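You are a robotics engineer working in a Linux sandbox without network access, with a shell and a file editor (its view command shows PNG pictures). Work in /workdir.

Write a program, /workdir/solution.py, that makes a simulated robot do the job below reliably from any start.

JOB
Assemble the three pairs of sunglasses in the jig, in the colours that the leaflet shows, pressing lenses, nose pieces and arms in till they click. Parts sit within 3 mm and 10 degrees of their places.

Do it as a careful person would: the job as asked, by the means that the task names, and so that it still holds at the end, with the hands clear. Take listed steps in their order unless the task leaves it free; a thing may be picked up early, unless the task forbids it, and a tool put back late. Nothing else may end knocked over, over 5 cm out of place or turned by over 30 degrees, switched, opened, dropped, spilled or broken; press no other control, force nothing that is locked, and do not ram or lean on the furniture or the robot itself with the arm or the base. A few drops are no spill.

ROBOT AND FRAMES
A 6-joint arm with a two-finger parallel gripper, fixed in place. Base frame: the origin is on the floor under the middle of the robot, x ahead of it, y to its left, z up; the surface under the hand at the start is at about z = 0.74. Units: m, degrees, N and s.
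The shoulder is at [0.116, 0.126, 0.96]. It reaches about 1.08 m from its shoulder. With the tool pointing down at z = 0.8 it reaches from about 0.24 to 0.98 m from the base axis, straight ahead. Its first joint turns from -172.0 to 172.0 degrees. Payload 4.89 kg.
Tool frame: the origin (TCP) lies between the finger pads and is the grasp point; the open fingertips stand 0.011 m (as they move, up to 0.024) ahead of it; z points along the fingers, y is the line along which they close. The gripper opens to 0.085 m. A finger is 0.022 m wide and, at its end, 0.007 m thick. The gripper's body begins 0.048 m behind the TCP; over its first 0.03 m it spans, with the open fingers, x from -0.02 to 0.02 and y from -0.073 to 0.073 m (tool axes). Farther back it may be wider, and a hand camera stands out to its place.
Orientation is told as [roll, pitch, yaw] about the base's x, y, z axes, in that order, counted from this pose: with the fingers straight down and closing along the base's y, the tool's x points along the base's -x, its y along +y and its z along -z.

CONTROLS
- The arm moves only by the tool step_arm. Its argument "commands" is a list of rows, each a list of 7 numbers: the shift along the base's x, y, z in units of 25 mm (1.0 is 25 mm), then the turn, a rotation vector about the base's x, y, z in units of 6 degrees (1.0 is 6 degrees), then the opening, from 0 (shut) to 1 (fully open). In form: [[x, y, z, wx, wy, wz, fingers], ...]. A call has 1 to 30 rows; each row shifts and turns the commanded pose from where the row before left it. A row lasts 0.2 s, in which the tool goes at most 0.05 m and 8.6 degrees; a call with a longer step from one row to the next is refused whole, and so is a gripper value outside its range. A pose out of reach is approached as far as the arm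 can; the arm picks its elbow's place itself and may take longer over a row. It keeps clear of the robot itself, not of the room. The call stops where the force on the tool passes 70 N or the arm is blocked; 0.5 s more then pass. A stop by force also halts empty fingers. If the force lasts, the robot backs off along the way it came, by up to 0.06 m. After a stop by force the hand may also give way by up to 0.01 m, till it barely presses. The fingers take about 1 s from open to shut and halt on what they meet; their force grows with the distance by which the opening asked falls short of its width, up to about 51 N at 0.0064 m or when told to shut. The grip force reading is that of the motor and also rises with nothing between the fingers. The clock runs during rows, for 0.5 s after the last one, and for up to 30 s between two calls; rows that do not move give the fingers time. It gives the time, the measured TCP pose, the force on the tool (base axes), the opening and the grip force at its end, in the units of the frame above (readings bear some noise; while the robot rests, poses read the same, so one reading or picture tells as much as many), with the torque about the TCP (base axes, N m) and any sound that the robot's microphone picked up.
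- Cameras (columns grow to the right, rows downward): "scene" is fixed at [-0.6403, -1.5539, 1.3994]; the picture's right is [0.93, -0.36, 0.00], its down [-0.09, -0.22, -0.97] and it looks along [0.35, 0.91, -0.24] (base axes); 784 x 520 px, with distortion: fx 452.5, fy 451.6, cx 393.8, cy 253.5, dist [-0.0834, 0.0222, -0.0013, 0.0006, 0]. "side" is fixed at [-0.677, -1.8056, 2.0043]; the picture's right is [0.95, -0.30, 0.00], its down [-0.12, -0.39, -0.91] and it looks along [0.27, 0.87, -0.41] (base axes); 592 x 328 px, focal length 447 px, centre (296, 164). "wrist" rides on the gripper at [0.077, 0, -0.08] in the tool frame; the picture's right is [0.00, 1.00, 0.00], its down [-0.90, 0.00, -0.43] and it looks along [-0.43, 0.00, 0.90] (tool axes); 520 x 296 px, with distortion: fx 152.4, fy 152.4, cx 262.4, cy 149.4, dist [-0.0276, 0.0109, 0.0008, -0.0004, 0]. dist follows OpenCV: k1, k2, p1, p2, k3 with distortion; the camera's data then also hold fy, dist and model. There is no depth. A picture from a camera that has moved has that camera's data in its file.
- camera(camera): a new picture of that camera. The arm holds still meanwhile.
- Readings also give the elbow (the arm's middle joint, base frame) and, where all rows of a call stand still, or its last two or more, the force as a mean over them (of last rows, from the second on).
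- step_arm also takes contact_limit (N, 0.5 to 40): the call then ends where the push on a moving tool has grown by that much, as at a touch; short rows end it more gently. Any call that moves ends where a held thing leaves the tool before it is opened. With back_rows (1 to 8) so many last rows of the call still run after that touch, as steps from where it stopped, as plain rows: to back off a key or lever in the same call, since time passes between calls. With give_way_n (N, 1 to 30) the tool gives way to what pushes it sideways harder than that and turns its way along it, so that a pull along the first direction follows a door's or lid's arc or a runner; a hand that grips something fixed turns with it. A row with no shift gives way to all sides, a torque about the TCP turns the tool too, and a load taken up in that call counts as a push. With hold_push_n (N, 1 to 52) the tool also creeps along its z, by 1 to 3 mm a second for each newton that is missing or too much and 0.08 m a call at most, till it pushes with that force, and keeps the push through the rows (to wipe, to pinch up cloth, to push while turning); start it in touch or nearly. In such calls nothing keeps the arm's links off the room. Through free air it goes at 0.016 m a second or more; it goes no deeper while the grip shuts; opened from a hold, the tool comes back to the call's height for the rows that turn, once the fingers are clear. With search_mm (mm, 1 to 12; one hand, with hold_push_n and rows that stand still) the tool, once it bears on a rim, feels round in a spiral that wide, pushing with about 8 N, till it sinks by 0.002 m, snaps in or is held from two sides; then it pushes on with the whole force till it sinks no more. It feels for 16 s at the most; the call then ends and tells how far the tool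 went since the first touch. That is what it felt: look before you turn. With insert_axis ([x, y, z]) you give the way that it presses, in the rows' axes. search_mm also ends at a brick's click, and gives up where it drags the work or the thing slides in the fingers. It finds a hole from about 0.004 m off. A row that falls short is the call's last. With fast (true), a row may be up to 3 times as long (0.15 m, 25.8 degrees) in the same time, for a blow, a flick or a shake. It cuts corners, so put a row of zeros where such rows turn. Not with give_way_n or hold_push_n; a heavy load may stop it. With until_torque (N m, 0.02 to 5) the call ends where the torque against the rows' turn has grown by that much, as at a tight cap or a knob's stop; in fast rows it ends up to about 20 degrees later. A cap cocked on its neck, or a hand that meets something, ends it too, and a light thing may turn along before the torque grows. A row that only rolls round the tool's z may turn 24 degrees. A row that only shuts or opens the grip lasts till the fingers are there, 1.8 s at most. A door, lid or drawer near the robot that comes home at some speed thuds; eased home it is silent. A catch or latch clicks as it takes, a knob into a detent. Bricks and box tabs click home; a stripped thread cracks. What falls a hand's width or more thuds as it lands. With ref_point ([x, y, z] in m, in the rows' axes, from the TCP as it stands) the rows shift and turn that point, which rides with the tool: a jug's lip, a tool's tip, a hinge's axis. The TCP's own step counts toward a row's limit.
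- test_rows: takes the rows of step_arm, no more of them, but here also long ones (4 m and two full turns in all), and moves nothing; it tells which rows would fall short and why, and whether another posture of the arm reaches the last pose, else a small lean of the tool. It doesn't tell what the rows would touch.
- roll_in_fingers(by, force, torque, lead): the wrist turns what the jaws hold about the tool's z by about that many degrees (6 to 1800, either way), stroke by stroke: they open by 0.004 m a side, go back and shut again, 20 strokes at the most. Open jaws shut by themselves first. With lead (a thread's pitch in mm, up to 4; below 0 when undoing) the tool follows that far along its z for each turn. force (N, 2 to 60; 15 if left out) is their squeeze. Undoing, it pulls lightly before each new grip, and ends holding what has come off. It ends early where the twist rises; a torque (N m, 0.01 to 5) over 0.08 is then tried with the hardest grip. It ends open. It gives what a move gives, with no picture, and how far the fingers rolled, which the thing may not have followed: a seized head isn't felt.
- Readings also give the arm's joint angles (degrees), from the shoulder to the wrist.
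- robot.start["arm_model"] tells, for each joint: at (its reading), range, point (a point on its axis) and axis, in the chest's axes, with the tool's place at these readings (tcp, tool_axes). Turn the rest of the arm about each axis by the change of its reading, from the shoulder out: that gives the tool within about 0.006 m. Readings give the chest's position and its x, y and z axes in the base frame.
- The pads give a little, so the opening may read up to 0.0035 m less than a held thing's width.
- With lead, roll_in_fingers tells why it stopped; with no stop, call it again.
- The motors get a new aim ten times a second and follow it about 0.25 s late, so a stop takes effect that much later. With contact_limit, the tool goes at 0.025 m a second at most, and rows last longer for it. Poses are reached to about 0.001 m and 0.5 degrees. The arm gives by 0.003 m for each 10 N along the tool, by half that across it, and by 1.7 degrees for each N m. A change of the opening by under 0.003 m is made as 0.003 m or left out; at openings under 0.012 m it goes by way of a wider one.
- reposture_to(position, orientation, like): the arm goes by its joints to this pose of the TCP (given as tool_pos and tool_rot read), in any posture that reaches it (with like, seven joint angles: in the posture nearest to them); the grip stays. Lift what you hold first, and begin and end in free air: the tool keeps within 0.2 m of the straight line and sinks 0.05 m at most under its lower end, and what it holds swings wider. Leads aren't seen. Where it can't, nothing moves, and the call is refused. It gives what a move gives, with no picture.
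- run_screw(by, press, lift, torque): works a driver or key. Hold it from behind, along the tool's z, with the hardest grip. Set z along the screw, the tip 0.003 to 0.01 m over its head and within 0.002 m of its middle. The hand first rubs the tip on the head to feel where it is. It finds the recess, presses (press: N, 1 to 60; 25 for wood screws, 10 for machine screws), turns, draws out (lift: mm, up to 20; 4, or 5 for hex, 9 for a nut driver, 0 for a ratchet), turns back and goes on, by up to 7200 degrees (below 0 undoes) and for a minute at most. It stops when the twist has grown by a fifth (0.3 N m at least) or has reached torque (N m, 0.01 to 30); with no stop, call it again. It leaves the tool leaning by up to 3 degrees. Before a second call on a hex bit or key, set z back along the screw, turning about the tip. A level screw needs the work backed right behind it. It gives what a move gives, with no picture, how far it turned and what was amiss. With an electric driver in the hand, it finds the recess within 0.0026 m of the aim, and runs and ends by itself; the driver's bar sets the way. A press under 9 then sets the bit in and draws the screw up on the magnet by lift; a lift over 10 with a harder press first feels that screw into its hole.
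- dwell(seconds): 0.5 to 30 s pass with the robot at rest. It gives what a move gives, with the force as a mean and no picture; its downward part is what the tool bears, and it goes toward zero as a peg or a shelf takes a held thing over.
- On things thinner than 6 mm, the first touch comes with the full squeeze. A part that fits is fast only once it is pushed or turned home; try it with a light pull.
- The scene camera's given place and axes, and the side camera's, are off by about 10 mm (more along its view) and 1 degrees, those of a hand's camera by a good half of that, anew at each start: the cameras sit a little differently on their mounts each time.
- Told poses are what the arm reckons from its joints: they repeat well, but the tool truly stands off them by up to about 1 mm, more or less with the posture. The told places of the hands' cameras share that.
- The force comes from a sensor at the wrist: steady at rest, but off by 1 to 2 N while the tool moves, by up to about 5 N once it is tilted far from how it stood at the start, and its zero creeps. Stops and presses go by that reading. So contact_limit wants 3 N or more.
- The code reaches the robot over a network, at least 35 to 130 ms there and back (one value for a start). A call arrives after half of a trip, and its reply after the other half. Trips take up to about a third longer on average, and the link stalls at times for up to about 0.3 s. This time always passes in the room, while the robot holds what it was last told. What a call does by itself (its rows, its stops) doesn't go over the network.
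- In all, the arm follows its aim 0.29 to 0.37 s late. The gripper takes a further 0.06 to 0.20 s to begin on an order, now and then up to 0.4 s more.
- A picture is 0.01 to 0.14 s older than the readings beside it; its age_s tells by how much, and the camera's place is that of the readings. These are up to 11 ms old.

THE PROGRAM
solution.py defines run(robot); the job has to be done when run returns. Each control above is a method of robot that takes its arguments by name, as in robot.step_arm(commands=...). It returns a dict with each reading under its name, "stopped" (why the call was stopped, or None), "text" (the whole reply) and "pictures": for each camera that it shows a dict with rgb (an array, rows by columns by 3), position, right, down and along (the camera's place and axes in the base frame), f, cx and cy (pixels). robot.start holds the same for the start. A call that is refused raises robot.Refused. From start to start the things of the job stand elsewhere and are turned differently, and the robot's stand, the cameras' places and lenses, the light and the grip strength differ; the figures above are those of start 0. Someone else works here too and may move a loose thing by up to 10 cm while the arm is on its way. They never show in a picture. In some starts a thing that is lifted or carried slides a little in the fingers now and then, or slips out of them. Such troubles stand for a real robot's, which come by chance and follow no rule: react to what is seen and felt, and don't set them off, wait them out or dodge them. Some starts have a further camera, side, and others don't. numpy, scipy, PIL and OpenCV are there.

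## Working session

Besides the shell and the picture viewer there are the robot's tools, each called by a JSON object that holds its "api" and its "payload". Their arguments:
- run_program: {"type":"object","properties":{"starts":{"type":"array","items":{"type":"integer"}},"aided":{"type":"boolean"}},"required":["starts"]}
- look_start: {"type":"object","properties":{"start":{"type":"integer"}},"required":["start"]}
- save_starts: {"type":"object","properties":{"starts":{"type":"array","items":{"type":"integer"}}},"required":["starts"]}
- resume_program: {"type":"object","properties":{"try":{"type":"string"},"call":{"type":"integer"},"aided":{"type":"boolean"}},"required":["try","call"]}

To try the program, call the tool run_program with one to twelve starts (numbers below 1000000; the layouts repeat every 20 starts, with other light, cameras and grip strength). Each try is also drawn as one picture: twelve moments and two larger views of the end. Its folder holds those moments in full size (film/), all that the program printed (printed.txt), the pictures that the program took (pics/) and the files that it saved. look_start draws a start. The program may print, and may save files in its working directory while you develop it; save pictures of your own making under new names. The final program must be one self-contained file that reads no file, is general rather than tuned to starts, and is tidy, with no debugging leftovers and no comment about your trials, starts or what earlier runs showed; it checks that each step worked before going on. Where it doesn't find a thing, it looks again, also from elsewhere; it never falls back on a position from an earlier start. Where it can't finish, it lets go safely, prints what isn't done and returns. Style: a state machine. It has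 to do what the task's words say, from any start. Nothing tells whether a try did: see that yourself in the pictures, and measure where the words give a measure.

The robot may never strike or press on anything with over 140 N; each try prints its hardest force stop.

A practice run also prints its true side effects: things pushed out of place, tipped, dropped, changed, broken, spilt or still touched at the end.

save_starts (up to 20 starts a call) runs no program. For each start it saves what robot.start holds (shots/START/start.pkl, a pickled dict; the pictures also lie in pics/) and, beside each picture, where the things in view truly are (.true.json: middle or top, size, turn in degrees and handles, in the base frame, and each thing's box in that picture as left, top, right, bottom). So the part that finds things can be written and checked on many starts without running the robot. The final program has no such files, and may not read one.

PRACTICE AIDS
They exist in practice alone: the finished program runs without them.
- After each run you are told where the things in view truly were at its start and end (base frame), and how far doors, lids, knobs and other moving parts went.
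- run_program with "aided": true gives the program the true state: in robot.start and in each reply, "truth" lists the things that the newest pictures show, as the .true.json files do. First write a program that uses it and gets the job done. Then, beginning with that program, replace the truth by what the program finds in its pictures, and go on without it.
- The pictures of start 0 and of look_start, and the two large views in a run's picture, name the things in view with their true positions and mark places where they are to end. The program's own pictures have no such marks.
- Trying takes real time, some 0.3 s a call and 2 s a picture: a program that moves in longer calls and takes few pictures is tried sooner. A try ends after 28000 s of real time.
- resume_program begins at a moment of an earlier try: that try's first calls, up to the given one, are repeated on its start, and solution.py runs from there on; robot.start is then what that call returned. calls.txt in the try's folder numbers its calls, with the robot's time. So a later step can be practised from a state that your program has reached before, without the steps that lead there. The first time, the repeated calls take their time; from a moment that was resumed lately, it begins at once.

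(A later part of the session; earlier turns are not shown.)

```bash
cd /workdir && cat src/40_kinds.py src/50_bench.py
```

```text
# ---------------------------------------------------------------- the four kinds of part

@dataclass(eq=False)
class Grip:
    tool: np.ndarray        # the tool's pose in the part's axes
    width: float
    opening: float          # on the way in
    cost: float
    direct: bool = True     # otherwise the part has to be set down and gripped anew
    grounded: bool = False  # the fingertips go down onto what the part lies on
    twist: tuple = (0, 0, 0)    # how the jaws turn the part as they shut on it

    def resembles(self, tool):
        return apart(self.tool, tool) < 5 and abs(np.diag(inverse(self.tool) @ tool)).min() > 0.99


def pinch(point, yaw, pitch, width, along=0.0):
    """The tool pose whose fingertips end at a point, so far along their width."""
    return downward(*point, yaw, pitch) @ shift(-along, 0, -fingertip_reach(width))


def sine(angle):
    return np.sin(np.radians(abs(angle)))


def is_level(pose):
    return tilt_of(pose) < 0.8


def is_standing(pose):
    return pose[2, 1] > 0.9


def is_on_edge(pose):
    return abs(pose[2, 0]) > 0.7


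def roll_of(pose):
    """The turn about its own y that would bring a part's z uppermost."""
    return np.degrees(np.arctan2(pose[2, 0], pose[2, 2]))


class Kind:
    """How a kind of part is found, gripped and fitted."""

    palette = PLASTICS
    unlit_share = 30            # the percentage of it that is likely to be free of glints
    symmetries = (0,)
    rolls = (0,)                # the ways up in which it can lie, as turns about its y
    mistakes = [np.eye(4)]      # changes of its pose that leave its outline much the same
    spread = LEVEL
    least_quality = 0.68
    doubt = 0.08                # what falls short of that by so much is worth a closer look
    squeeze = 20.0              # how far the fingers are told to close beyond its width
    lift = 28.0
    detent = 0.0                # how far over its seat it rests until it is pressed in
    top, straddle = 0.0, 0.0    # the height at which it is pressed, and the opening for that
    most_askew = 6.0            # how far it may be turned in its seat before it is pressed
    twists = ()                 # the turns that help it in under the fingertips
    bulge = 0.0                 # how far its underside stands out beyond its edges
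    store_looks = ((210, 0, 15),)       # a look is the camera's distance, a yaw and a pitch
    swings = (0, 80, -40)               # each new look at a thing comes from another side

    def swung(self, looks, attempt):
        return np.add(looks, (0, self.swings[attempt % len(self.swings)], 0))

    def is_plausible(self, part):
        return has_hue(part.shade, self.palette.get(part.colour(), (1, 1, 1)))

    def store(self, bench):
        """The middle of the place where parts of this kind are kept."""
        return apply(bench.jig, [0, 200, 0])

    def close_looks(self, pose):
        return (150, 0, -5), (160, -90, -8), (155, -60, 20)

    def rests(self, bench, part):
        """Where a part that is awkward to grip can be set down; one on edge is made to tip over."""
        lie = np.eye(4)
        if is_on_edge(part.pose):
            lie = shift(z=12) @ turn(y=-48 * np.sign(part.pose[2, 0]))
        return [bench.jig @ shift(x, y) @ turn(z=yaw) @ lie @ shift(*-self.solid.middle[:2])
                for x in (-100, 20) for y in (220, 320, 420) for yaw in range(0, 360, 90)]

    def edge_grips(self, pose, ys):
        """Grips across the two faces of a part that stands on its edge."""
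        width, roll = self.solid.face - self.solid.floor, roll_of(pose)
        for (rank, y), yaw in itertools.product(enumerate(ys), (90, -90)):
            middle = shift(0, y, self.solid.middle[2]) @ turn(y=roll)
            yield Grip(middle @ pinch((0, 0, -1), yaw, 0, width), width, width + 14, rank,
                       direct=False, grounded=True, twist=(0, wrapped(roll, 90), 0))

    def guesses(self, bench, view, spot, span):
        """Likely poses of parts that lie on the table or on what stands there."""
        guesses = []
        for roll, height in itertools.product(self.rolls, (PLATE_TOP / 2, POST_TOP)):
            plane, found = shift(*spot[:2], bench.table + height), []
            likely = search(self.solid, view, plane, (span, span), *self.raster, roll)
            for pose in leading(likely, 12):
                middle = apply(pose, self.solid.middle)
                ray = place_of(view.pose) - middle
                rise = (apply(bench.settled(self, pose), self.solid.middle) - middle)[2]
                if -12 < rise < 22:
                    found.append(bench.settled(self, shift(*ray * rise / ray[2]) @ pose))
            guesses += found[:9 // len(self.rolls) + 1]
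        return guesses

    def sightings(self, bench, views, guesses):
        """A tilt shows poorly, so a part lies as guessed unless a slant fits clearly better."""
        found = [fit(self.solid, guess, views, self.spread, CLOSE) for guess in guesses]
        if len(views) == 1:
            return found
        slanted = [fit(self.solid, guess, views, LOOSE) for guess in guesses]
        for count in (3, 1, 1):
            slanted += [fit(self.solid, pose @ mistake, views, LOOSE, WIDE)
                        for pose in leading(slanted, count) for mistake in self.mistakes]
        for seen in slanted:
            skin = apply(seen.pose, np.vstack([self.solid.points, self.solid.body]))
            if -5 < min(skin[:, 2] - bench.ground(self, skin)) < 7 and not is_standing(seen.pose):
                found.append(Sighting(seen.pose, seen.quality - 0.08))
        return found

    def sight_held(self, view, pose):
        return fit(self.outline, pose, [view], self.in_hand, WIDE, view.fingertips())


class Frame(Kind):
    """Held by the peg on its bridge, and laid between the locators."""

    name, solid, outline, raster = "frame", FRAME, FRAME, (2.0, range(0, 360, 6))
    seats = [np.eye(4)]
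    in_hand = (3, 1, 0.1, 0.3, 0.3, 10)

    def guesses(self, bench, view, spot, span):
        return [guess @ turn(z=yaw) for guess in super().guesses(bench, view, spot, span)
                for yaw in (0, 180)]

    def grips(self, pose):
        for pitch, yaw in itertools.product((0, -12, -18, -24), range(0, 360, 15)):
            point = (0, PEG_Y, RIM_TOP + 1.0 + 5 * sine(pitch))
            yield Grip(pinch(point, yaw, pitch, PEG_WIDTH, 6 * bool(pitch)), PEG_WIDTH, 14, -pitch,
                       direct=is_level(pose))


class Lens(Kind):
    """Held by its edges, let into its rim and pressed in with the fingertips."""

    name, solid, outline, raster = "lens", LENS, LENS_FACE, (1.5, range(0, 180, 10))
    seats = [shift(side * RIM_X, 0, LENS_SEAT) for side in SIDES]
    palette, unlit_share, symmetries = TINTS, 15, (0, 180)
    store_looks = (160, -90, -8), (165, -90, 20)
    in_hand = (3, 0, 0, 0, 0, 0)
    squeeze, detent, top, straddle = 4.0, 1.2, LENS_OVER, 22.0
    most_askew, twists = 10.0, (3, 6, 0, -3, -6, -10, 10)
    bulge, least_quality = LENS_UNDER - LENS_EDGE / 2, 0.6

    # The planes in which it can lean on a post.
    LEANS = [turn(z=way) @ shift(12) @ turn(y=tilt) @ shift(out, 0, LENS_UNDER)
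             for way in range(0, 360, 30) for tilt, out in ((34, 3), (24, 16))]

    def store(self, bench):
        return apply(bench.board, [0, 0, POST_TOP])

    def rests(self, bench, part):
        return [post @ shift(z=LENS_UNDER) @ turn(z=90) for post in bench.posts()]

    def guesses(self, bench, view, spot, span):
        guesses = super().guesses(bench, view, spot, span)
        for post in bench.posts():
            if apart(post, shift(*spot)) < span + 20:
                level = search(LENS, view, post @ shift(z=LENS_UNDER), (15, 15), *self.raster)
                leaning = [seen for lean in self.LEANS
                           for seen in search(LENS, view, post @ lean, (10, 8), *self.raster)]
                guesses += leading(level, 1) + leading(leaning, 6)
        return guesses

    def sightings(self, bench, views, guesses):
        """Its curved face can feign a slight tilt."""
        return [Sighting(seen.pose, seen.quality - 0.06 * (0.8 < tilt_of(seen.pose) < 8))
                for seen in super().sightings(bench, views, guesses)]

    def sight_held(self, view, pose):
        """It is taken to be turned as it was picked up, unless another turn fits clearly better."""
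        seen = super().sight_held(view, pose)
        turned = fit(LENS_FACE, pose, [view], (3, 1, 0.15, 0.2, 3, 5), WIDE, view.fingertips())
        clearly = np.linalg.norm(turn_between(pose, turned.pose)) > 4
        return turned if clearly and turned.quality > seen.quality + 0.1 else seen

    def overhang(self, pose):
        """The spot of a lens that overhangs its seat most, and the heading of its edge there."""
        edge = apply(pose, LENS.points)[:, :2]
        size = np.linalg.norm(2 * edge / [LENS_LONG, LENS_SHORT], LENS_POWER, axis=1)
        most = np.argmax(np.linalg.norm(edge, axis=1) * (1 - 1 / size))
        x, y, _ = LENS.directions[most]
        return LENS.points[most] * [1, 1, 0] - [2 * y, -2 * x, 0], np.degrees(np.arctan2(-x, y))

    def grips(self, pose):
        """One that lies flat has so low an edge that only the fingertips' corners may hold it."""
        for yaw, side in itertools.product((0, 180, 90, -90), SIDES if tilt_of(pose) < 5 else ()):
            width = LENS_LONG if yaw % 180 else LENS_SHORT
            yield Grip(pinch((0, 0, -0.5), yaw, 12 * side, width, -10 * side), width, width + 7,
                       12.5 + (width - LENS_SHORT) / 2, direct=False, grounded=True)
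        for yaw, askew, pitch, along, (depth, shallow), gap in itertools.product(
                (0, 180, 90, -90), (0, 13, -13), (0, 10, -10, 20, -20, 30, -30), (0, 4, -4, 7, -7),
                ((4.0, 0), (3.0, 1.5), (0.5, 12)), (7, 4.5)):
            width = LENS_LONG if yaw % 180 else LENS_SHORT
            grounded = depth < LENS_UNDER
            direct = is_level(pose) and width == LENS_SHORT and not pitch and not askew
            cost = shallow + 6 * (not direct) + abs(pitch) / 20 + (along / 4.5) ** 2 + (7 - gap) / 2
            if not (grounded and (pitch or tilt_of(pose) > 14)):
                yield Grip(pinch((0, 0, -depth), yaw + askew, pitch, width, along), width,
                           width + gap + abs(askew) / 4, cost + abs(askew), direct, grounded,
                           twist=(0, 0, askew))


class Nose(Kind):
    """Held across its pads and pressed onto the peg."""

    name, solid, outline, raster = "nose piece", NOSE, NOSE, (1.2, range(0, 360, 12))
    seats = [shift(0, PEG_Y, RIM_TOP)]
    palette = {}
    spread = (20, 20, 0.3, 0.3, 0.3, 20)
    rolls = 0, 90
    mistakes = [shift(*NOSE.middle) @ change @ shift(*-NOSE.middle) for change in (
        [turn(y=roll) for roll in (-60, -30, 30, 60, 90)] + [turn(z=180)]
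        + [change for side in SIDES
           for change in (turn(x=25 * side), turn(z=25 * side), shift(y=6 * side))])]
    in_hand = (3, 1, 0.15, 0.2, 0.5, 1)
    detent, top = 2.2, NOSE_HIGH
    least_quality, doubt = 0.56, 0.03

    def sightings(self, bench, views, guesses):
        """On its edge it looks like any small bar, so it has to show more clearly there."""
        return [Sighting(seen.pose, seen.quality - 0.0 * is_on_edge(seen.pose))
                for seen in super().sightings(bench, views, guesses)]

    def grips(self, pose):
        if is_on_edge(pose):
            yield from self.edge_grips(pose, [-4])
            return
        for pitch, yaw, gap, along in itertools.product(
                (0, -12, -22), (90, -90), (11, 5), (0, 6, -6)):
            point = (0, -4, max(2.8, 1.0 + (11 - along) * sine(pitch)))
            yield Grip(pinch(point, yaw, pitch, NOSE_WIDTH, along), NOSE_WIDTH, NOSE_WIDTH + gap,
                       point[2] - pitch + (11 - gap) / 3 + abs(along) / 2,
                       direct=is_level(pose) and not pitch)
        for yaw, along in itertools.product((0, 180), (0, 5, -5)):
            yield Grip(pinch((0, NOSE.middle[1], 2.8), yaw, 0, NOSE_LONG, along), NOSE_LONG,
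                       NOSE_LONG + 8, 12 + abs(along) / 2, direct=False)


class Arm(Kind):
    """Drawn from the rack by its bend and pressed into its socket.

    One that has fallen is laid across two lens posts, taken from there at a slant and racked again.
    """

    name, solid, raster = "arm", ARM, (2.0, range(0, 360, 3))
    seats = [shift(side * SOCKET_X, SOCKET_Y, SOCKET_FLOOR) @ UPRIGHT for side in SIDES]
    rolls = 0, 180
    mistakes = [shift(y=y) for y in (-14, -7, 7, 14)] + [
        end @ turn(y=roll) for end in (np.eye(4), shift(y=ARM_LONG) @ turn(z=180))
        for roll in (0, 90, 180, 270)]
    store_looks, swings = ((210, -70, 0), (210, -110, 0)), (0, 18, -18)
    lift, detent = 50.0, 2.5

    def is_plausible(self, part):
        """It is too thin to show its colour purely."""
        return True

    def store(self, bench):
        return apply(bench.rack, [0, 0, 110])

    def close_looks(self, pose):
        if is_standing(pose):
            return self.store_looks
        return np.add(super().close_looks(pose), (30, 0, 0))

    def rests(self, bench, part):
        if is_on_edge(part.pose):
            return super().rests(bench, part)
        across = [bench.board @ shift(24, y, POST_TOP + ARM_THICK / 2) @ turn(z=90)
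                  @ turn(y=180 * (part.pose[2, 2] < 0)) for y in POST_ROWS]
        there = any(abs(pose - part.pose)[:3, :3].max() < 0.3 and apart(pose, part.pose) < 15
                    for pose in across)
        return bench.slots() if there else across

    def guesses(self, bench, view, spot, span):
        racked = [slot @ shift(y=17) @ turn(x, 0, z) @ shift(y=-17)
                  for x in (-3, 0, 3) for z in (-2, 2)
                  for slot in bench.slots() if apart(slot, shift(*spot)) < span + 20]
        if spot[2] > bench.table + RACK_TOP + 15:
            return racked
        return racked + super().guesses(bench, view, spot, span)

    def sightings(self, bench, views, guesses):
        """A racked one shows poorly, but there is nothing to mistake it for."""
        racked = [fit(RACKED_ARM, guess, views, (0.3, 0.3, 0, 2, 2, 2), CLOSE)
                  for guess in guesses if is_standing(guess)]
        lying = [guess for guess in guesses if not is_standing(guess)]
        return ([Sighting(seen.pose, seen.quality + 0.2) for seen in racked]
                + [Sighting(seen.pose, seen.quality - 0.15 * self.is_border(seen.pose, views))
                   for seen in super().sightings(bench, views, lying)])

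    def is_border(self, pose, views):
        """Whether a supposed arm parts two unlike surfaces, as the rim of a table does."""
        spine, gaps = apply(pose, [(0, y, 0) for y in range(10, 100, 5)]), []
        for view in views:
            across = 11 * unit(np.cross(spine - place_of(view.pose), pose[:3, 1]))
            beside = [view.colours(view.project(spine + side * across)) for side in SIDES]
            gaps += map(colour_gap, *beside)
        return np.percentile(gaps, 25) > 0.15

    def sight_held(self, view, pose):
        """Its sides tell how it leans one way; seen edge-on, only its shoulder tells the other."""
        eye = view.eye(pose)
        edge_on = abs(eye[0]) > abs(eye[2])
        seen = fit(ARM, pose, [view], (0, 0.5, 0, 1, 0, not edge_on), CLOSE, view.fingertips())
        end = fit(SHOULDERS[int(eye[0] > 0)], seen.pose, [view], (0, 0, 0, 0, 10, 0), WIDE,
                  view.fingertips())
        return Sighting(end.pose if edge_on and end.quality > 0.5 else seen.pose, seen.quality)

    def grips(self, pose):
        if is_standing(pose):
            for yaw, pitch in itertools.product((90, -90), (0, 12, -12, 24, -24)):
                tool = inverse(UPRIGHT) @ pinch((0, -2, 105), yaw, pitch, ARM_THICK) @ shift(z=10)
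                yield Grip(tool, ARM_THICK, 17, 3.0 * (yaw < 0) + abs(pitch) / 4)
            return
        if is_on_edge(pose):
            yield from self.edge_grips(pose, (62, 48, 76, 34, 90, 20))
            return
        face, twist = turn(y=roll_of(pose)), (0, wrapped(roll_of(pose), 90), 0)
        for y, pitch in itertools.product((66, 60), (45, 38, 52)):
            yield Grip(face @ pinch((0, y, -5), 90, pitch, 9), 9, 22, abs(pitch - 45) / 7,
                       direct=False, twist=twist)
        for y, yaw, gap in itertools.product((62, 48, 76, 34, 90, 20), (90, -90), (14, 6)):
            width = np.interp(y, (8.5, 100), (12, 7.2))
            yield Grip(face @ pinch((0, y, -1), yaw, 0, width), width, width + gap,
                       abs(y - 62) / 7 + (14 - gap) / 2, direct=False, grounded=True, twist=twist)


FRAMES, LENSES, NOSES, ARMS = KINDS = Frame(), Lens(), Nose(), Arm()
# ---------------------------------------------------------------- the bench

SEARCH_LOOKS = (240, -60, 0), (210, 0, 15)
# How a look may be changed where there is no room for it, the slightest change first.
OTHER_LOOKS = sorted(
    itertools.product(range(0, 200, 20), (0, -40, 40, -90, 90), (0, -15, -30, -50)),
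    key=lambda change: change[0] + abs(change[1]) - 1.5 * change[2])
WRIST_BOXES = [(-46, 46, -46, 46, -290, -75), (20, 108, -38, 38, -135, -58)]    # wrist, camera


@dataclass(eq=False)
class Part:
    kind: Kind
    shade: np.ndarray       # the darkest that it has looked, since glints only brighten it
    pose: np.ndarray
    quality: float
    fitted: bool = False

    def colour(self):
        return colour_name(self.shade, self.kind.palette)

    def middle(self):
        return apply(self.pose, self.kind.solid.middle)

    def repeats(self, other):
        """Whether this is another sighting of a part, rather than one that lies on top of it."""
        relative, solid = inverse(other.pose) @ self.pose, self.kind.solid
        body, edge = apply(relative, solid.body), apply(relative, solid.points)
        inside = (solid.height_at(body[:, :2]) > 0) & (abs(body[:, 2]) < 6)
        if inside.mean() < 0.2 and np.linalg.norm(other.middle() - self.middle()) > 22:
            return False
        return (self.quality < self.kind.least_quality + 0.04
                or (self.colour() == other.colour() and not other.fitted)
                or cdist(edge[:, :2], solid.points[:, :2]).min(1).mean() < 3)


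class Bench:
    """What is known to be on the table, and how the hand gets about and looks at it."""

    def __init__(self, hand):
        self.hand, self.parts, self.table, self.left_edge = hand, [], TABLE_ABOUT, np.inf
        self.jig = self.board = self.rack = self.leaflet = self.grey = None
        self.lenience = 0.0     # how much less clearly than usual a part may show

    def posts(self):
        return [self.board @ post for post in POSTS]

    def slots(self):
        return [self.rack @ slot for slot in SLOTS]

    def blocks(self):
        return [(PLATE, self.jig), (BOARD, self.board), (RACK, self.rack)]

    def fixtures(self):
        return self.blocks() + [(LOCATORS, self.jig)] + [(POST, post) for post in self.posts()]

    def ground(self, kind, points):
        """The level of what such a part could lie on at these points; brinks don't count."""
        level = np.full(len(points), self.table)
        for solid, pose in self.fixtures() + [
                (part.kind.solid, part.pose) for part in self.parts
                if is_level(part.pose) and (part.fitted or part.kind is not kind)]:
            xy = apply(inverse(pose), points)[:, :2]
            height = solid.height_at(xy + 1.5 * np.sign(xy))
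            level = np.maximum(level, (height > 0) * (pose[2, 3] + solid.floor + height))
        return level

    def settled(self, kind, pose):
        """How a part comes to rest, straight over or under a pose."""
        solid = kind.solid
        skin = np.vstack([solid.points, solid.body * [1, 1, 0] + [0, 0, solid.floor - kind.bulge]])
        skin, middle = apply(pose, skin[::1 + len(skin) // 400]), apply(pose, solid.body.mean(0))
        rise, *slope = linprog([1, 0, 0], -np.c_[np.ones(len(skin)), (skin - middle)[:, :2]],
                               skin[:, 2] - self.ground(kind, skin),
                               bounds=[(None, None)] + 2 * [(-0.6, 0.6)]).x
        tilt = turn(*np.degrees(np.arctan([slope[1], -slope[0]])))
        return shift(z=rise) @ shift(*middle) @ tilt @ shift(*-middle) @ pose

    def is_on_jig(self, part):
        body = apply(inverse(self.jig) @ part.pose, part.kind.solid.body)
        return PLATE.height_at(body[:, :2]).any()

    def vacant(self, part, pose):
        """Whether a part could lie at a pose without coming near another."""
        body = apply(pose, part.kind.solid.body)[:, :2]
        return all(cdist(body, apply(other.pose, other.kind.solid.body)[:, :2]).min() > 6
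                   for other in self.parts if other is not part)

    def ways_out(self, part):
        """Shifts that could free a part, those first that lead to open ground without climbing."""
        body = apply(part.pose, part.kind.solid.body)
        compass = np.array([apply(turn(z=heading), [1, 0, 0]) for heading in range(0, 360, 30)])
        rings = np.vstack([radius * compass for radius in (10, 20, 30)])
        around = (body[::1 + len(body) // 40, None] + rings).reshape(-1, 3)

        def effort(way):
            climb = max((self.ground(part.kind, body + share * way) - body[:, 2]).max()
                        for share in (0.25, 0.5, 0.75, 1))
            level = self.ground(part.kind, around + way)
            return max(climb, 0) + 10 * np.mean(level > np.median(level)) + np.linalg.norm(way) / 50

        ways = [length * way for way in compass for length in (20, 40)
                if self.vacant(part, shift(*length * way) @ part.pose)]
        return sorted(ways, key=effort)

    def obstacles(self, but):
        """All that is in the way; the hand goes among the racked arms only to take one."""
        return (self.fixtures() + [(STAND, self.leaflet)]
                + [(part.kind.solid, part.pose) for part in self.parts if part is not but]
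                + [(FULL_RACK, self.rack)] * (but is None))

    def clear(self, tool, opening, margin, but=None, load=()):
        """Whether the hand at this pose, with the boxes of its load, touches nothing."""
        boxes = np.sort(np.reshape(hand_boxes(opening) + WRIST_BOXES + list(load), (-1, 3, 2)))
        boxes = boxes + [-margin, margin]
        corners = apply(tool, box_corners(boxes).reshape(-1, 3))
        if corners[:, 2].min() < self.table or corners[:, 1].max() > self.left_edge:
            return False
        for solid, pose in self.obstacles(but):
            if apart(pose, tool) < solid.radius + 220:
                edges = apply(inverse(tool) @ pose, solid.points)[:, None]
                if (solid.contains(apply(inverse(pose), corners)).any()
                        or ((edges > boxes[..., 0]) & (edges < boxes[..., 1])).all(2).any()):
                    return False
        return True

    def can_take(self, part, grip):
        """Whether there is room for the fingers to get round a part, and to lift it."""
        take = part.pose @ grip.tool
        lowest = take @ shift(z=-1.0 * grip.grounded)
        return (self.clear(lowest, grip.opening, 0.6, part)
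                and self.clear(lowest, grip.width, 0.3, part)
                and self.clear(take @ shift(z=-25), grip.opening, 5.0, part)
                and self.hand.reaches(take) and self.hand.reaches(shift(z=part.kind.lift) @ take))

    def travel(self, goal, part=None, held=None):
        """Goes up, across and down to a pose, as low as is clear for the hand and its part."""
        hand, load = self.hand, []
        if part:
            points = apply(held, part.kind.solid.points)
            load = [np.c_[points.min(0), points.max(0)].ravel()]
        lowest = max(hand.aim[2, 3], goal[2, 3])
        for height in np.arange(lowest, lowest + 400, 12):
            ends = [hand.drawn_in(at_height(end, height)) for end in (hand.aim, goal)]
            way = hand.path(*ends, 15.0)
            if all(self.clear(pose, opening, 6.0, part, load)
                   for pose in way for opening in {round(hand.opening), round(hand.asked)}):
                break
        else:
            raise NoRoom("there is no clear way")
        for pose in (way[0], way[-1]):
            if height > min(hand.aim[2, 3], goal[2, 3]) and abs(pose - hand.aim).max() > 0.02:
                hand.glide(pose)
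        hand.glide(goal)

    def view_of(self, spot, distance, yaw, pitch):
        """Takes a picture of a spot, from as near to the wished-for pose as there is room."""
        self.hand.asked = FULL_OPENING
        for further, swing, nod in OTHER_LOOKS:
            tool = (downward(*spot, yaw + swing, pitch + nod)
                    @ shift(*-apply(self.hand.mount, [0, 0, distance + further])))
            if self.clear(tool, FULL_OPENING, 14.0) and self.hand.reaches(tool):
                self.travel(tool)
                return self.hand.view()
        raise NoRoom("there is no room to look")

    def hides(self, view, part):
        """Whether the leaflet, or the racked arms, stand between the camera and a part."""
        sight = np.linspace(part.middle(), place_of(view.pose), 60)
        screens = [(STAND, self.leaflet)] + [(FULL_RACK, self.rack)] * (part.kind is not ARMS)
        return any(solid.contains(apply(inverse(pose), sight)).any() for solid, pose in screens)

    def parts_in(self, views, kind, spot, span, least, guesses=()):
        """The parts of a kind that show at least so clearly around a spot."""
        if kind is ARMS:        # any long edge looks much like one
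            for view, (solid, pose) in itertools.product(views, self.blocks()):
                view.discount(apply(pose, solid.points))
        guesses = [*guesses, *kind.guesses(self, views[-1], spot, span)]
        parts, fitted = [], [part for part in self.parts if part.fitted and part.kind is kind]
        for seen in sorted(kind.sightings(self, views, guesses), key=lambda seen: -seen.quality):
            if seen.quality < least:
                break
            body = apply(seen.pose, (RACKED_ARM if is_standing(seen.pose) else kind.solid).body)
            shade = min((colour_at(body, [view], kind.unlit_share) for view in views), key=sum)
            part = Part(kind, shade / self.grey, seen.pose, seen.quality)
            if (kind.is_plausible(part) and not all(self.hides(view, part) for view in views)
                    and not any(map(part.repeats, parts + fitted))):
                parts.append(part)
        return parts

    def look_for(self, kind, spot, span, looks, doubt=0.0, earlier=()):
        """Looks around a spot, and notes and returns the parts that were not known."""
        views = [self.view_of(spot, *look) for look in looks]
        parts = self.parts_in(views, kind, spot, span, kind.least_quality - self.lenience - doubt,
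                              [part.pose for part in earlier])
        for part, known in itertools.product(parts, self.loose(kind)):
            if (np.linalg.norm(part.middle() - known.middle()) < 7
                    and min(part.quality, known.quality) > kind.least_quality):
                shades = [part.shade] + [known.shade] * (not is_standing(part.pose))
                part.shade = known.shade = min(shades, key=sum)
        self.forget(earlier)
        new = [part for part in parts if not any(map(part.repeats, self.loose(kind)))]
        self.parts += new
        return new

    def look_again(self, part, attempt):
        """Replaces what is known of a loose part by what close looks show."""
        looks = part.kind.swung(part.kind.close_looks(part.pose), attempt)
        try:
            return self.look_for(part.kind, part.middle(), 24, looks, earlier=[part])
        except NoRoom:
            self.forget([part])
            return []

    def rounds(self, kind, near):
        """The spots and looks of a search of the whole table, beginning where the part may be."""
        store = kind.store(self)
        spots = [apply(self.jig, [x, y, 0])
                 for x in (-150, 20, 190, 310) for y in range(-500, 700, 180)]
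        spots = [spot for spot in spots if spot[1] < self.left_edge
                 and not STAND.contains(apply(inverse(self.leaflet), spot + [-60, 0, 5]))]
        quick = ([(near, SEARCH_LOOKS)] * (near is not None)
                 + [(store, np.add(kind.store_looks, (0, swing, 0))) for swing in kind.swings]
                 + [(spot, SEARCH_LOOKS[1:]) for spot in spots])
        thorough = [(spot, SEARCH_LOOKS) for spot in spots]
        start = store if near is None else near
        return [stop for stops in (quick, thorough)
                for stop in sorted(stops, key=lambda stop: np.linalg.norm(stop[0] - start))]

    def seek(self, kind, enough, attempt=0, near=None):
        """Searches until enough(parts of this kind), checking doubtful finds from close by."""
        for spot, looks in self.rounds(kind, near):
            with contextlib.suppress(NoRoom):
                for part in self.look_for(kind, spot, 130, kind.swung(looks, attempt), kind.doubt):
                    doubtful = len(looks) == 1 or part.quality < kind.least_quality + 0.1
                    if doubtful or near is not None:
                        self.look_again(part, attempt)
            if enough(self.loose(kind)):
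                return True
        return False

    def loose(self, kind):
        return [part for part in self.parts if part.kind is kind and not part.fitted]

    def forget(self, parts):
        self.parts = [part for part in self.parts if part not in parts]
```

```bash
cd /workdir && cat src/60_machine.py
```

```text
# ---------------------------------------------------------------- the state machine

TRIES = 16                  # for each part, and for getting ready
SEARCHES = 3
NUDGES = 12
PRESS_FORCE = 54.0
SLIDING_FORCE = 21.0        # a nose piece that is pushed harder slides in the fingers
HOVER = 14.0
INSPECTION_LOOKS = (260, 0, -5), (260, -70, -5)


@dataclass(eq=False)
class Task:
    kind: Kind
    colour: str
    nest: int
    seat: np.ndarray        # in the axes of the frame
    tries: int = 0
    vain_searches: int = 0
    put_off: int = 0
    nudges: int = 0
    misses: list = field(default_factory=list)      # the grips that have not got hold of it
    fitted: Part = None
    done: bool = False

    def __str__(self):
        return f"{self.colour} {self.kind.name} of pair {self.nest + 1}".strip()

    def candidates(self, parts):
        return [part for part in parts
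                if not part.fitted and (part.kind, part.colour()) == (self.kind, self.colour)]


class Assembly:
    """Each state is a method that does one step, checks it and returns the next state.

    Getting ready:  survey -> calibrate -> take_stock -> read_leaflet -> choose
    Each part:      choose -> locate -> plan -> pick -> gauge -> align -> set_in -> check -> choose
    No click yet:   set_in -> review -> (nudge -> review) -> press -> check
    Missing part:   choose -> search -> choose
    Awkward part:   plan -> put_off or rake -> choose; gauge -> set_aside -> choose
    Any Setback:    recover -> gauge, put_back or choose
    At the end:     choose -> inspect -> finish
    """

    def __init__(self, robot):
        self.robot, self.hand = robot, Hand(robot)
        self.bench = Bench(self.hand)
        self.tasks, self.frames, self.false_starts = [], {}, 0
        self.task = self.part = self.grip = self.held = self.seat = self.rest = self.lost_at = None
        self.stuck = False

    def run(self):
        state = self.survey
        while state:
            try:
                state = state()
            except (Setback, self.robot.Refused) as trouble:
                print(f"{self.task or state.__name__}: {trouble}")
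                state = self.finish if state == self.recover else self.recover

    # ---- getting ready

    def survey(self):
        """Finds the jig from high above, with the camera's mount as it is told."""
        hand, bench = self.hand, self.bench
        hand.asked, height = FULL_OPENING, bench.table + 280 + 15 * self.false_starts
        hand.glide(at_height(hand.aim, height))
        for x, y in itertools.product((560, 680), (-50, -300, 200)):
            hand.glide(downward(x, y, height))
            seen = sight_jig(hand.view(), bench.table)
            if seen.quality > 0.5:
                bench.jig = at_height(seen.pose, bench.table)
                return self.calibrate
        raise Setback("the jig is not to be seen")

    def calibrate(self):
        """Views the empty jig from all sides and feels its height."""
        hand, bench, views = self.hand, self.bench, []
        hand.glide(at_height(bench.jig @ downward(-40, 0, 0), hand.aim[2, 3]))
        for x, z, yaw, pitch in ((-70, 90, -150, 0), (-20, 80, -90, 0), (-40, 90, 0, -25),
                                 (-40, 110, 0, 20), (-70, 90, 125, 0), (-20, 80, 75, 0),
                                 (-40, 70, 0, 0)):
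            hand.glide(bench.jig @ downward(x, 0, z, yaw, pitch))
            views.append(hand.view())
        hand.grip(0)
        hand.glide(bench.jig @ pinch((-42, 0, PLATE_TOP + 12), 0, 0, 0))
        if not hand.feel([0, 0, -24]):
            raise Setback("the jig was not felt")
        bench.table = hand.pose[2, 3] - fingertip_reach(0) - PLATE_TOP
        hand.lift(50)
        hand.correction, bench.jig = calibrate(views, at_height(bench.jig, bench.table))
        hand.mount = inverse(views[-1].tool) @ views[-1].pose
        bench.grey = colour_at(apply(bench.jig, PLATE.body), views)
        return self.take_stock

    def take_stock(self):
        """Finds the leaflet, the table's edge, the rack, the lens board and all the parts."""
        hand, bench, views = self.hand, self.bench, []
        hand.asked = FULL_OPENING
        for pose in ((-40, -40, 220, 0, -45), (-10, 60, 200, -15, -40), (-60, 380, 250),
                     (-45, -200, 250), (-45, -300, 250)):
            hand.glide(bench.jig @ shift(-10 * self.false_starts) @ downward(*pose))
            views.append(hand.view())
        seen = [sight_leaflet(views[1::-1], bench.jig), sight_fixture(BOARD, views[3:], bench.jig),
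                sight_fixture(RACK, views[3:], bench.jig)]
        if min(sighting.quality for sighting in seen) < 0.45:
            raise Setback("the leaflet, the lens board or the rack is not to be seen")
        bench.leaflet, bench.board, bench.rack = (sighting.pose for sighting in seen)
        bench.left_edge = left_edge(views[2], bench.jig)
        for kind in (ARMS, LENSES, FRAMES, NOSES):
            bench.seek(kind, lambda parts: len(parts) >= len(NESTS) * len(kind.seats))
        return self.read_leaflet

    def read_leaflet(self):
        """Reads each pair's colours, and lists the work in the leaflet's order."""
        bench = self.bench
        view = bench.view_of(apply(bench.leaflet @ DRAWING_ON_PAGE, [15, 0, 0]),
                             125 + 8 * self.false_starts, yaw_of(bench.leaflet), -35)
        colours = read_colours(bench.leaflet, view)
        for kind, nest in itertools.product(KINDS, reversed(range(len(NESTS)))):
            colour = next((name for name in colours[nest] if name in kind.palette), "")
            self.tasks += [Task(kind, colour, nest, seat) for seat in kind.seats]
        return self.choose

    # ---- one part

    def open_tasks(self):
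        return [task for task in self.tasks
                if not task.done and task.tries < TRIES and task.vain_searches < SEARCHES
                and (task.kind is FRAMES or task.nest in self.frames)]

    def supplied(self, task, parts):
        """Whether there are parts for a task and for all that are like it."""
        like = [other for other in self.open_tasks()
                if (other.kind, other.colour) == (task.kind, task.colour)]
        return len(task.candidates(parts)) >= len(like)

    def rank(self, part):
        """What has fallen onto the jig is taken first; the rack is emptied from its near end."""
        if is_standing(part.pose):
            return part.pose[0, 3] + 1000 * (part.quality < part.kind.least_quality)
        return tilt_of(part.pose) / 100 - part.quality - 10 * self.bench.is_on_jig(part)

    def choose(self):
        """Takes the kinds in their order; a part for which there was no room waits for its like."""
        tasks, parts = self.open_tasks(), self.bench.parts
        if not tasks:
            return self.inspect
        self.task = min(tasks, key=lambda task: (
            KINDS.index(task.kind), self.supplied(task, parts), -task.vain_searches, task.put_off,
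            min(map(self.rank, task.candidates(parts)), default=0)))
        self.bench.lenience = 0.06 * self.task.vain_searches
        return self.locate if self.supplied(self.task, parts) else self.search

    def search(self):
        """Looks for a part that is missing. Failing that, all of its kind are looked for anew."""
        bench, task = self.bench, self.task
        if not bench.seek(task.kind, lambda parts: self.supplied(task, parts),
                          task.vain_searches, self.lost_at):
            print(f"{task}: it is not to be found")
            task.vain_searches += 1
            bench.forget([part for part in bench.loose(task.kind) if not is_standing(part.pose)])
        return self.choose

    def locate(self):
        """Looks closely at the handiest part."""
        likely = min(self.task.candidates(self.bench.parts), key=self.rank)
        self.lost_at = likely.middle()
        seen = self.task.candidates(self.bench.look_again(likely, self.task.tries))
        if not seen:
            raise Setback("it is no longer where it was")
        self.part = min(seen, key=self.rank)
        return self.plan

    def frame_pose(self):
        frame = self.frames.get(self.task.nest)
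        return frame.pose if frame else self.bench.jig @ NESTS[self.task.nest]

    def plan(self):
        """Chooses the best grip for which there is room, both here and where the part goes."""
        hand, bench, part, task = self.hand, self.bench, self.part, self.task
        bench.forget([task.fitted])
        rests = [rest for rest in part.kind.rests(bench, part) if bench.vacant(part, rest)]
        grips = {grip: grip.cost + hand.strain(part.pose @ grip.tool)
                 + 4 * sum(map(grip.resembles, task.misses))
                 for grip in part.kind.grips(part.pose)}
        least = np.inf
        for grip in sorted(grips, key=grips.get):
            if grips[grip] < least and bench.can_take(part, grip):
                if part.kind is NOSES and bench.is_on_jig(part):    # a slant may not show there
                    grip.direct = False
                goals = [self.frame_pose() @ task.seat] if grip.direct else rests
                for goal, yaw in itertools.product(goals, part.kind.symmetries):
                    leave = goal @ turn(z=yaw) @ grip.tool
                    if (grips[grip] + hand.strain(leave) < least and hand.reaches(leave)
                            and bench.clear(shift(z=HOVER) @ leave, grip.opening, 6.0, part)):
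                        least, self.grip = grips[grip] + hand.strain(leave), grip
                        self.seat, self.rest = task.seat @ turn(z=yaw), goal @ turn(z=yaw)
        if least < np.inf:
            return self.pick
        print(f"{task}: there is no room to grip it")
        task.put_off, task.tries, part.quality = task.put_off + 1, task.tries + 1, part.quality / 2
        return self.put_off if task.put_off % 2 or is_standing(part.pose) else self.rake

    def put_off(self):
        """Makes sure of what is in the way of a part, and turns to others first."""
        for other in list(self.bench.parts):
            distance = min(apart(other.pose, self.part.pose), apart(other.pose, self.frame_pose()))
            if other is not self.part and not other.fitted and distance < 90:
                self.bench.look_again(other, self.task.put_off)
        return self.choose

    def rake(self):
        """Drags a part that can't be gripped towards open ground, under the shut fingertips."""
        hand, bench, part, solid = self.hand, self.bench, self.part, self.part.kind.solid
        top = apply(part.pose, solid.body) + [0, 0, (solid.face - solid.floor) / 2]
        spots = top[np.linalg.norm(top - top.mean(0), axis=1).argsort()][::1 + len(top) // 12]
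        ways = bench.ways_out(part)[:6]
        for way, spot, yaw in itertools.product(ways, spots, range(-135, 91, 45)):
            onto = pinch(spot, yaw, 0, 0)
            if all(hand.reaches(pose) and bench.clear(pose, 0, 0.3, part)
                   for pose in hand.path(onto, shift(*way) @ onto, 8.0)):
                hand.grip(0)
                bench.travel(shift(z=25) @ onto)
                hand.feel([0, 0, -30], 3.0)
                hand.wipe(way)
                hand.back_off(25)
                part.pose = shift(*0.7 * way) @ part.pose
                break
        return self.choose

    def pick(self):
        hand, part, grip = self.hand, self.part, self.grip
        self.lost_at = part.middle()
        hand.asked = max(grip.opening + 16, 30)
        self.bench.travel(part.pose @ grip.tool @ shift(z=-part.kind.lift))
        if not is_standing(part.pose):
            seen = fit(part.kind.solid, part.pose, [hand.view()], STEADY, CLOSE)
            if seen.quality < 0.55 * part.quality:
                raise Setback("it is no longer where it was")
            part.pose = seen.pose
        take = part.pose @ grip.tool
        self.task.misses.append(grip.tool)
        hand.asked = grip.opening
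        hand.glide(take @ shift(z=14 - part.kind.lift))
        touched = hand.feel((take @ shift(z=6.0 * grip.grounded) - hand.aim)[:3, 3], 4.0)
        if touched and (inverse(take) @ hand.pose)[2, 3] < -1.8:
            raise Setback("the fingers met something on the way in")
        hand.grip(grip.width - part.kind.squeeze)
        if not hand.holds(grip.width):
            raise Setback("the fingers missed it")
        held = inverse(hand.pose) @ part.pose
        self.held = shift(y=-(held @ grip.tool)[1, 3]) @ held @ turn(*grip.twist)
        self.stuck = False
        hand.lift(part.kind.lift)
        self.make_sure_it_is_held()
        self.task.misses.pop()
        return self.gauge

    def carry(self, goal):
        """Brings the held part to a pose."""
        self.make_sure_it_is_held()
        self.bench.travel(goal @ inverse(self.held), self.part, self.held)
        self.make_sure_it_is_held()

    def make_sure_it_is_held(self):
        if not self.hand.holds(self.grip.width):
            raise Setback("it slipped out of the fingers")

    def gauge(self):
        """Measures how the part sits in the fingers; how far an arm hangs down is felt."""
        hand, bench, kind = self.hand, self.bench, self.part.kind
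        if not self.grip.direct:
            return self.set_aside
        if kind is LENSES:
            return self.align
        if kind is ARMS:
            self.carry(placed(self.rest, apply(bench.jig, [-70, -127, 18])))
            if not hand.feel([0, 0, -30], 3.0):
                raise Setback("its end was not felt")
            self.held = inverse(hand.pose) @ at_height(hand.pose @ self.held, bench.table)
            hand.lift(20)
        seen = kind.sight_held(hand.view(), hand.pose @ self.held)
        if seen.quality > 0.3:
            self.held = inverse(hand.pose) @ seen.pose
        else:
            hand.grip(hand.asked)
        return self.align

    def set_aside(self):
        """Puts a part that was awkward to grip where it can be gripped squarely."""
        hand, kind = self.hand, self.part.kind
        self.carry(shift(z=kind.lift - 8) @ self.rest)
        if is_standing(self.rest):
            view = hand.view()
            self.held = inverse(hand.pose) @ kind.sight_held(view, hand.pose @ self.held).pose
            rack = fit(RACK, self.bench.rack, [view], (1, 1, 0, 0, 0, 0.2), FINE).pose
            self.carry(shift(z=kind.lift - 10) @ rack @ inverse(self.bench.rack) @ self.rest)
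        hand.feel([0, 0, -kind.lift], 3.0)
        for _ in range(4 * is_standing(self.rest)):
            if (hand.pose @ self.held - self.rest)[2, 3] > 8:
                hand.feel_round()
        if (hand.pose @ self.held - self.rest)[2, 3] > 8:
            raise Setback("it can't be set down")
        self.let_go()
        self.part.pose, self.part.quality = self.rest, 1.0
        self.task.tries += 1
        return self.choose

    def let_go(self):
        self.part.pose, self.held = self.hand.pose @ self.held, None
        self.lost_at = self.part.middle()
        self.hand.grip(max(self.grip.width + 6, 14))
        self.hand.lift(self.part.kind.lift)

    def plainest(self, view):
        """The view in which the part shows best over the jig: for a lens, that of its tint."""
        if self.part.kind is not LENSES:
            return view
        grey, plastic = self.bench.grey, PLASTICS[self.frames[self.task.nest].colour()]
        return view.tinted(grey * TINTS[self.part.colour()], [grey, grey * plastic])

    def align(self):
        """Holds the part over its seat, and measures both in one picture."""
        hand, kind, frame = self.hand, self.part.kind, self.frames.get(self.task.nest)
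        self.carry(shift(z=HOVER + 4 * (kind is ARMS)) @ self.frame_pose() @ self.seat)
        view = hand.view()
        if kind in (FRAMES, LENSES):
            seen = kind.sight_held(self.plainest(view), hand.pose @ self.held)
            self.held = inverse(hand.pose) @ seen.pose
        view.cover(apply(hand.pose @ self.held, kind.solid.points))
        if frame:
            for part in self.bench.parts:
                if part.fitted and part.kind is not FRAMES:
                    view.cover(apply(part.pose, part.kind.solid.points))
            nest = at_height(self.bench.jig @ NESTS[self.task.nest], frame.pose[2, 3])
            below = fit(FRAME, nest, [view], LEVEL, CLOSE)
            frame.pose = below.pose if below.quality > 0.4 else frame.pose
        else:
            below = fit(LOCATORS, self.bench.jig, [view], (1, 1, 0, 0, 0, 0.2), FINE)
            self.bench.jig = below.pose if below.quality > 0.3 else self.bench.jig
        return self.set_in

    def set_in(self):
        """Lowers the part until it touches, trying beside that spot while it doesn't go in."""
        hand, kind = self.hand, self.part.kind
        goal, hand.clicked = self.frame_pose() @ self.seat, False
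        beside = [(0, 0, 0)] * (7 if kind is LENSES else 2)
        if kind is not LENSES:
            beside += [apply(turn(z=angle), [radius, 0, 0])
                       for radius in (1.3, 2.6) for angle in (0, 180, 60, 240, 120, 300)]
        hand.glide(at_height(goal @ inverse(self.held), hand.aim[2, 3] - 4))
        for attempt, offset in enumerate(beside):
            if attempt:
                across = (shift(*offset) @ goal - hand.pose @ self.held)[:2, 3]
                hand.lift(3)
                hand.glide(shift(*0.6 * across) @ hand.aim)
            if not hand.feel([0, 0, -24], 3.0):
                raise Setback("its seat was not felt")
            if kind is not LENSES:
                hand.push(5, 12)
            miss = (hand.pose @ self.held - goal)[:3, 3]
            if (np.linalg.norm(miss[:2]) < 0.45 + 0.08 * attempt if kind is LENSES
                    else hand.clicked or miss[2] < kind.detent + 1.5):
                break
        else:
            raise Setback("it doesn't go into its seat")
        if kind is LENSES:
            frame, plate = self.frames[self.task.nest], self.bench.table + PLATE_TOP
            felt = hand.pose[2, 3] - fingertip_reach(hand.opening) - RIM_TOP
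            frame.pose = at_height(frame.pose, np.clip(felt, plate - 0.7, plate + 0.7))
        elif kind is NOSES and attempt < 2:
            hand.push(SLIDING_FORCE, miss[2] + 0.6)
        elif kind is ARMS:
            hand.push(PRESS_FORCE, 6)
            if not hand.clicked:
                raise Setback("it didn't click")
        self.let_go()
        return self.check if hand.clicked or kind is FRAMES else self.review

    def review(self):
        """Sees how the part has come to lie, for it may be pressed only if it lies in its seat."""
        hand, part, kind = self.hand, self.part, self.part.kind
        raised = shift(z=kind.detent) @ self.frame_pose() @ self.seat
        if kind is LENSES:
            hand.asked = 60
            hand.glide(raised @ self.grip.tool @ shift(z=-30))
            view = self.plainest(hand.view())
            guesses = [raised] + leading(search(LENS_FACE, view, raised, (25, 25), *kind.raster), 2)
            seen = best_fit(LENS_FACE, guesses, [view], LEVEL, WIDE)
        else:
            views = [self.bench.view_of(place_of(raised), *look)
                     for look in kind.close_looks(raised)]
            guesses = [raised @ turn(z=yaw) for yaw in range(-36, 37, 6)]
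            seen = best_fit(NOSE, guesses, views, (1, 1, 1, 1, 1, 5), FINE)
        askew = wrapped(yaw_of(seen.pose) - yaw_of(raised), 360 / len(kind.symmetries))
        part.pose = placed(raised @ turn(z=askew), place_of(seen.pose))
        if apart(part.pose, raised) < 3 and abs(askew) < kind.most_askew and not self.stuck:
            return self.press
        if kind is not LENSES or seen.quality < 0.3 or self.task.nudges >= NUDGES:
            raise Setback("it doesn't lie in its seat")
        return self.nudge

    def nudge(self):
        """Draws a lens home by its overhanging edge, or turns it under two fingertips."""
        hand, pose, goal = self.hand, self.part.pose, self.frame_pose() @ self.seat
        self.task.nudges, self.stuck = self.task.nudges + 1, False
        spot, outward = LENSES.overhang(inverse(goal) @ pose)
        way = (apply(goal, spot) - apply(pose, spot)) * [1, 1, 0]
        ways = [(pose @ pinch(spot + [0, 0, 8], outward + yaw, 10 * side, 0, -11 * side), 0,
                 shift(*way + 1.5 * unit(way))) for yaw, side in ((0, 1), (180, -1))]
        ways += [(pose @ pinch((0, 0, 8), yaw, 0, LENSES.straddle), LENSES.straddle,
                  at_height(goal, pose[2, 3]) @ inverse(pose)) for yaw in (90, -90)]
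        mostly_turned = abs(wrapped(yaw_of(pose) - yaw_of(goal))) > 3 * apart(pose, goal)
        if mostly_turned != (self.task.nudges % 3 == 0):    # each third time, the other way
            ways.reverse()
        for onto, opening, stroke in ways:
            if (self.bench.clear(onto, opening, 0.3, self.part)
                    and hand.reaches(onto) and hand.reaches(stroke @ onto)
                    and abs(hand.wrist_roll(stroke @ onto) - hand.wrist_roll(onto)) < 180):
                hand.grip(opening)
                hand.glide(shift(z=10) @ onto)
                hand.feel([0, 0, -22], 3.0)
                hand.move(shift(z=-1.6) @ hand.aim)
                hand.move(stroke @ hand.aim, 1.5)
                hand.back_off(14)
                break
        return self.review

    def press(self):
        """Presses with the fingertips till it clicks, unless the part is felt to lie too high."""
        hand, kind = self.hand, self.part.kind
        onto = min((self.frame_pose() @ self.seat @ pinch((0, 0, kind.top), yaw, 0, kind.straddle)
                    for yaw in (90, -90)), key=lambda pose: abs(hand.wrist_roll(pose)))
        hand.grip(kind.straddle)
        self.bench.travel(shift(z=18) @ onto)
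        hand.feel([0, 0, -22], 3.0)
        if (hand.pose - onto)[2, 3] < kind.detent + 1.5:
            hand.push(min(PRESS_FORCE, 36 + 6 * self.task.nudges), 5, kind.twists)
        hand.back_off(20)
        self.stuck = not hand.clicked
        return self.review if self.stuck else self.check

    def check(self):
        """A part that has clicked is home; a frame doesn't click, and must be seen in its nest."""
        task, part, pose = self.task, self.part, self.frame_pose() @ self.seat
        if part.kind is FRAMES:
            self.hand.grip(50)
            seen = fit(FRAME, pose, [self.hand.view()], STEADY, FINE)
            if seen.quality < 0.4 or apart(seen.pose, pose) > 2:
                raise Setback("it doesn't lie in its nest")
            self.frames[task.nest], pose = part, seen.pose
        part.pose, part.fitted, task.fitted, task.done = pose, True, part, True
        self.lost_at = None
        return self.choose

    # ---- setbacks and the end

    def recover(self):
        """Gets the hand free, and goes on with the part if it is still held."""
        hand = self.hand
        if self.task is None:
            self.false_starts += 1
            hand.back_off(30)
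            return self.survey if self.false_starts < TRIES and not self.tasks else self.finish
        self.task.tries += 1
        if self.held is not None and hand.holds(self.grip.width):
            hand.back_off(HOVER)
            return self.gauge if self.task.tries < TRIES else self.put_back
        if self.held is not None:
            self.lost_at = place_of(at_height(hand.pose, self.bench.table))
            self.bench.forget([self.part])
            self.held = None
        hand.grip(hand.opening + 6)
        hand.back_off(30)
        return self.choose

    def put_back(self):
        """Gives up on the held part, and sets it down where it was taken or else straight below."""
        with contextlib.suppress(Setback):
            self.carry(shift(z=self.part.kind.lift) @ self.part.pose)
        self.hand.feel([0, 0, self.bench.table - self.hand.pose[2, 3]])
        self.let_go()
        return self.choose

    def inspect(self):
        """Looks the finished pairs over, and goes back for any part that is not in its place."""
        self.task, bench = None, self.bench
        views = [bench.view_of(apply(bench.jig, [0, 0, 40]), *look) for look in INSPECTION_LOOKS]
        for task in self.tasks:
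            fits = (fit(task.kind.solid, task.fitted.pose, [view], STEADY, FINE) for view in views)
            if task.done and all(seen.quality < 0.3 for seen in fits):
                print(f"{task}: it is not in its place")
                task.done, task.tries = False, task.tries + 1
        return self.choose if self.open_tasks() else self.finish

    def finish(self):
        self.hand.back_off(max(0, self.bench.table + 280 - self.hand.pose[2, 3]))
        undone = [str(task) for task in self.tasks if not task.done]
        if self.tasks and not undone:
            print("All three pairs are assembled.")
        else:
            print("Not done:", ", ".join(undone) or "the whole job")


def run(robot):
    Assembly(robot).run()
```

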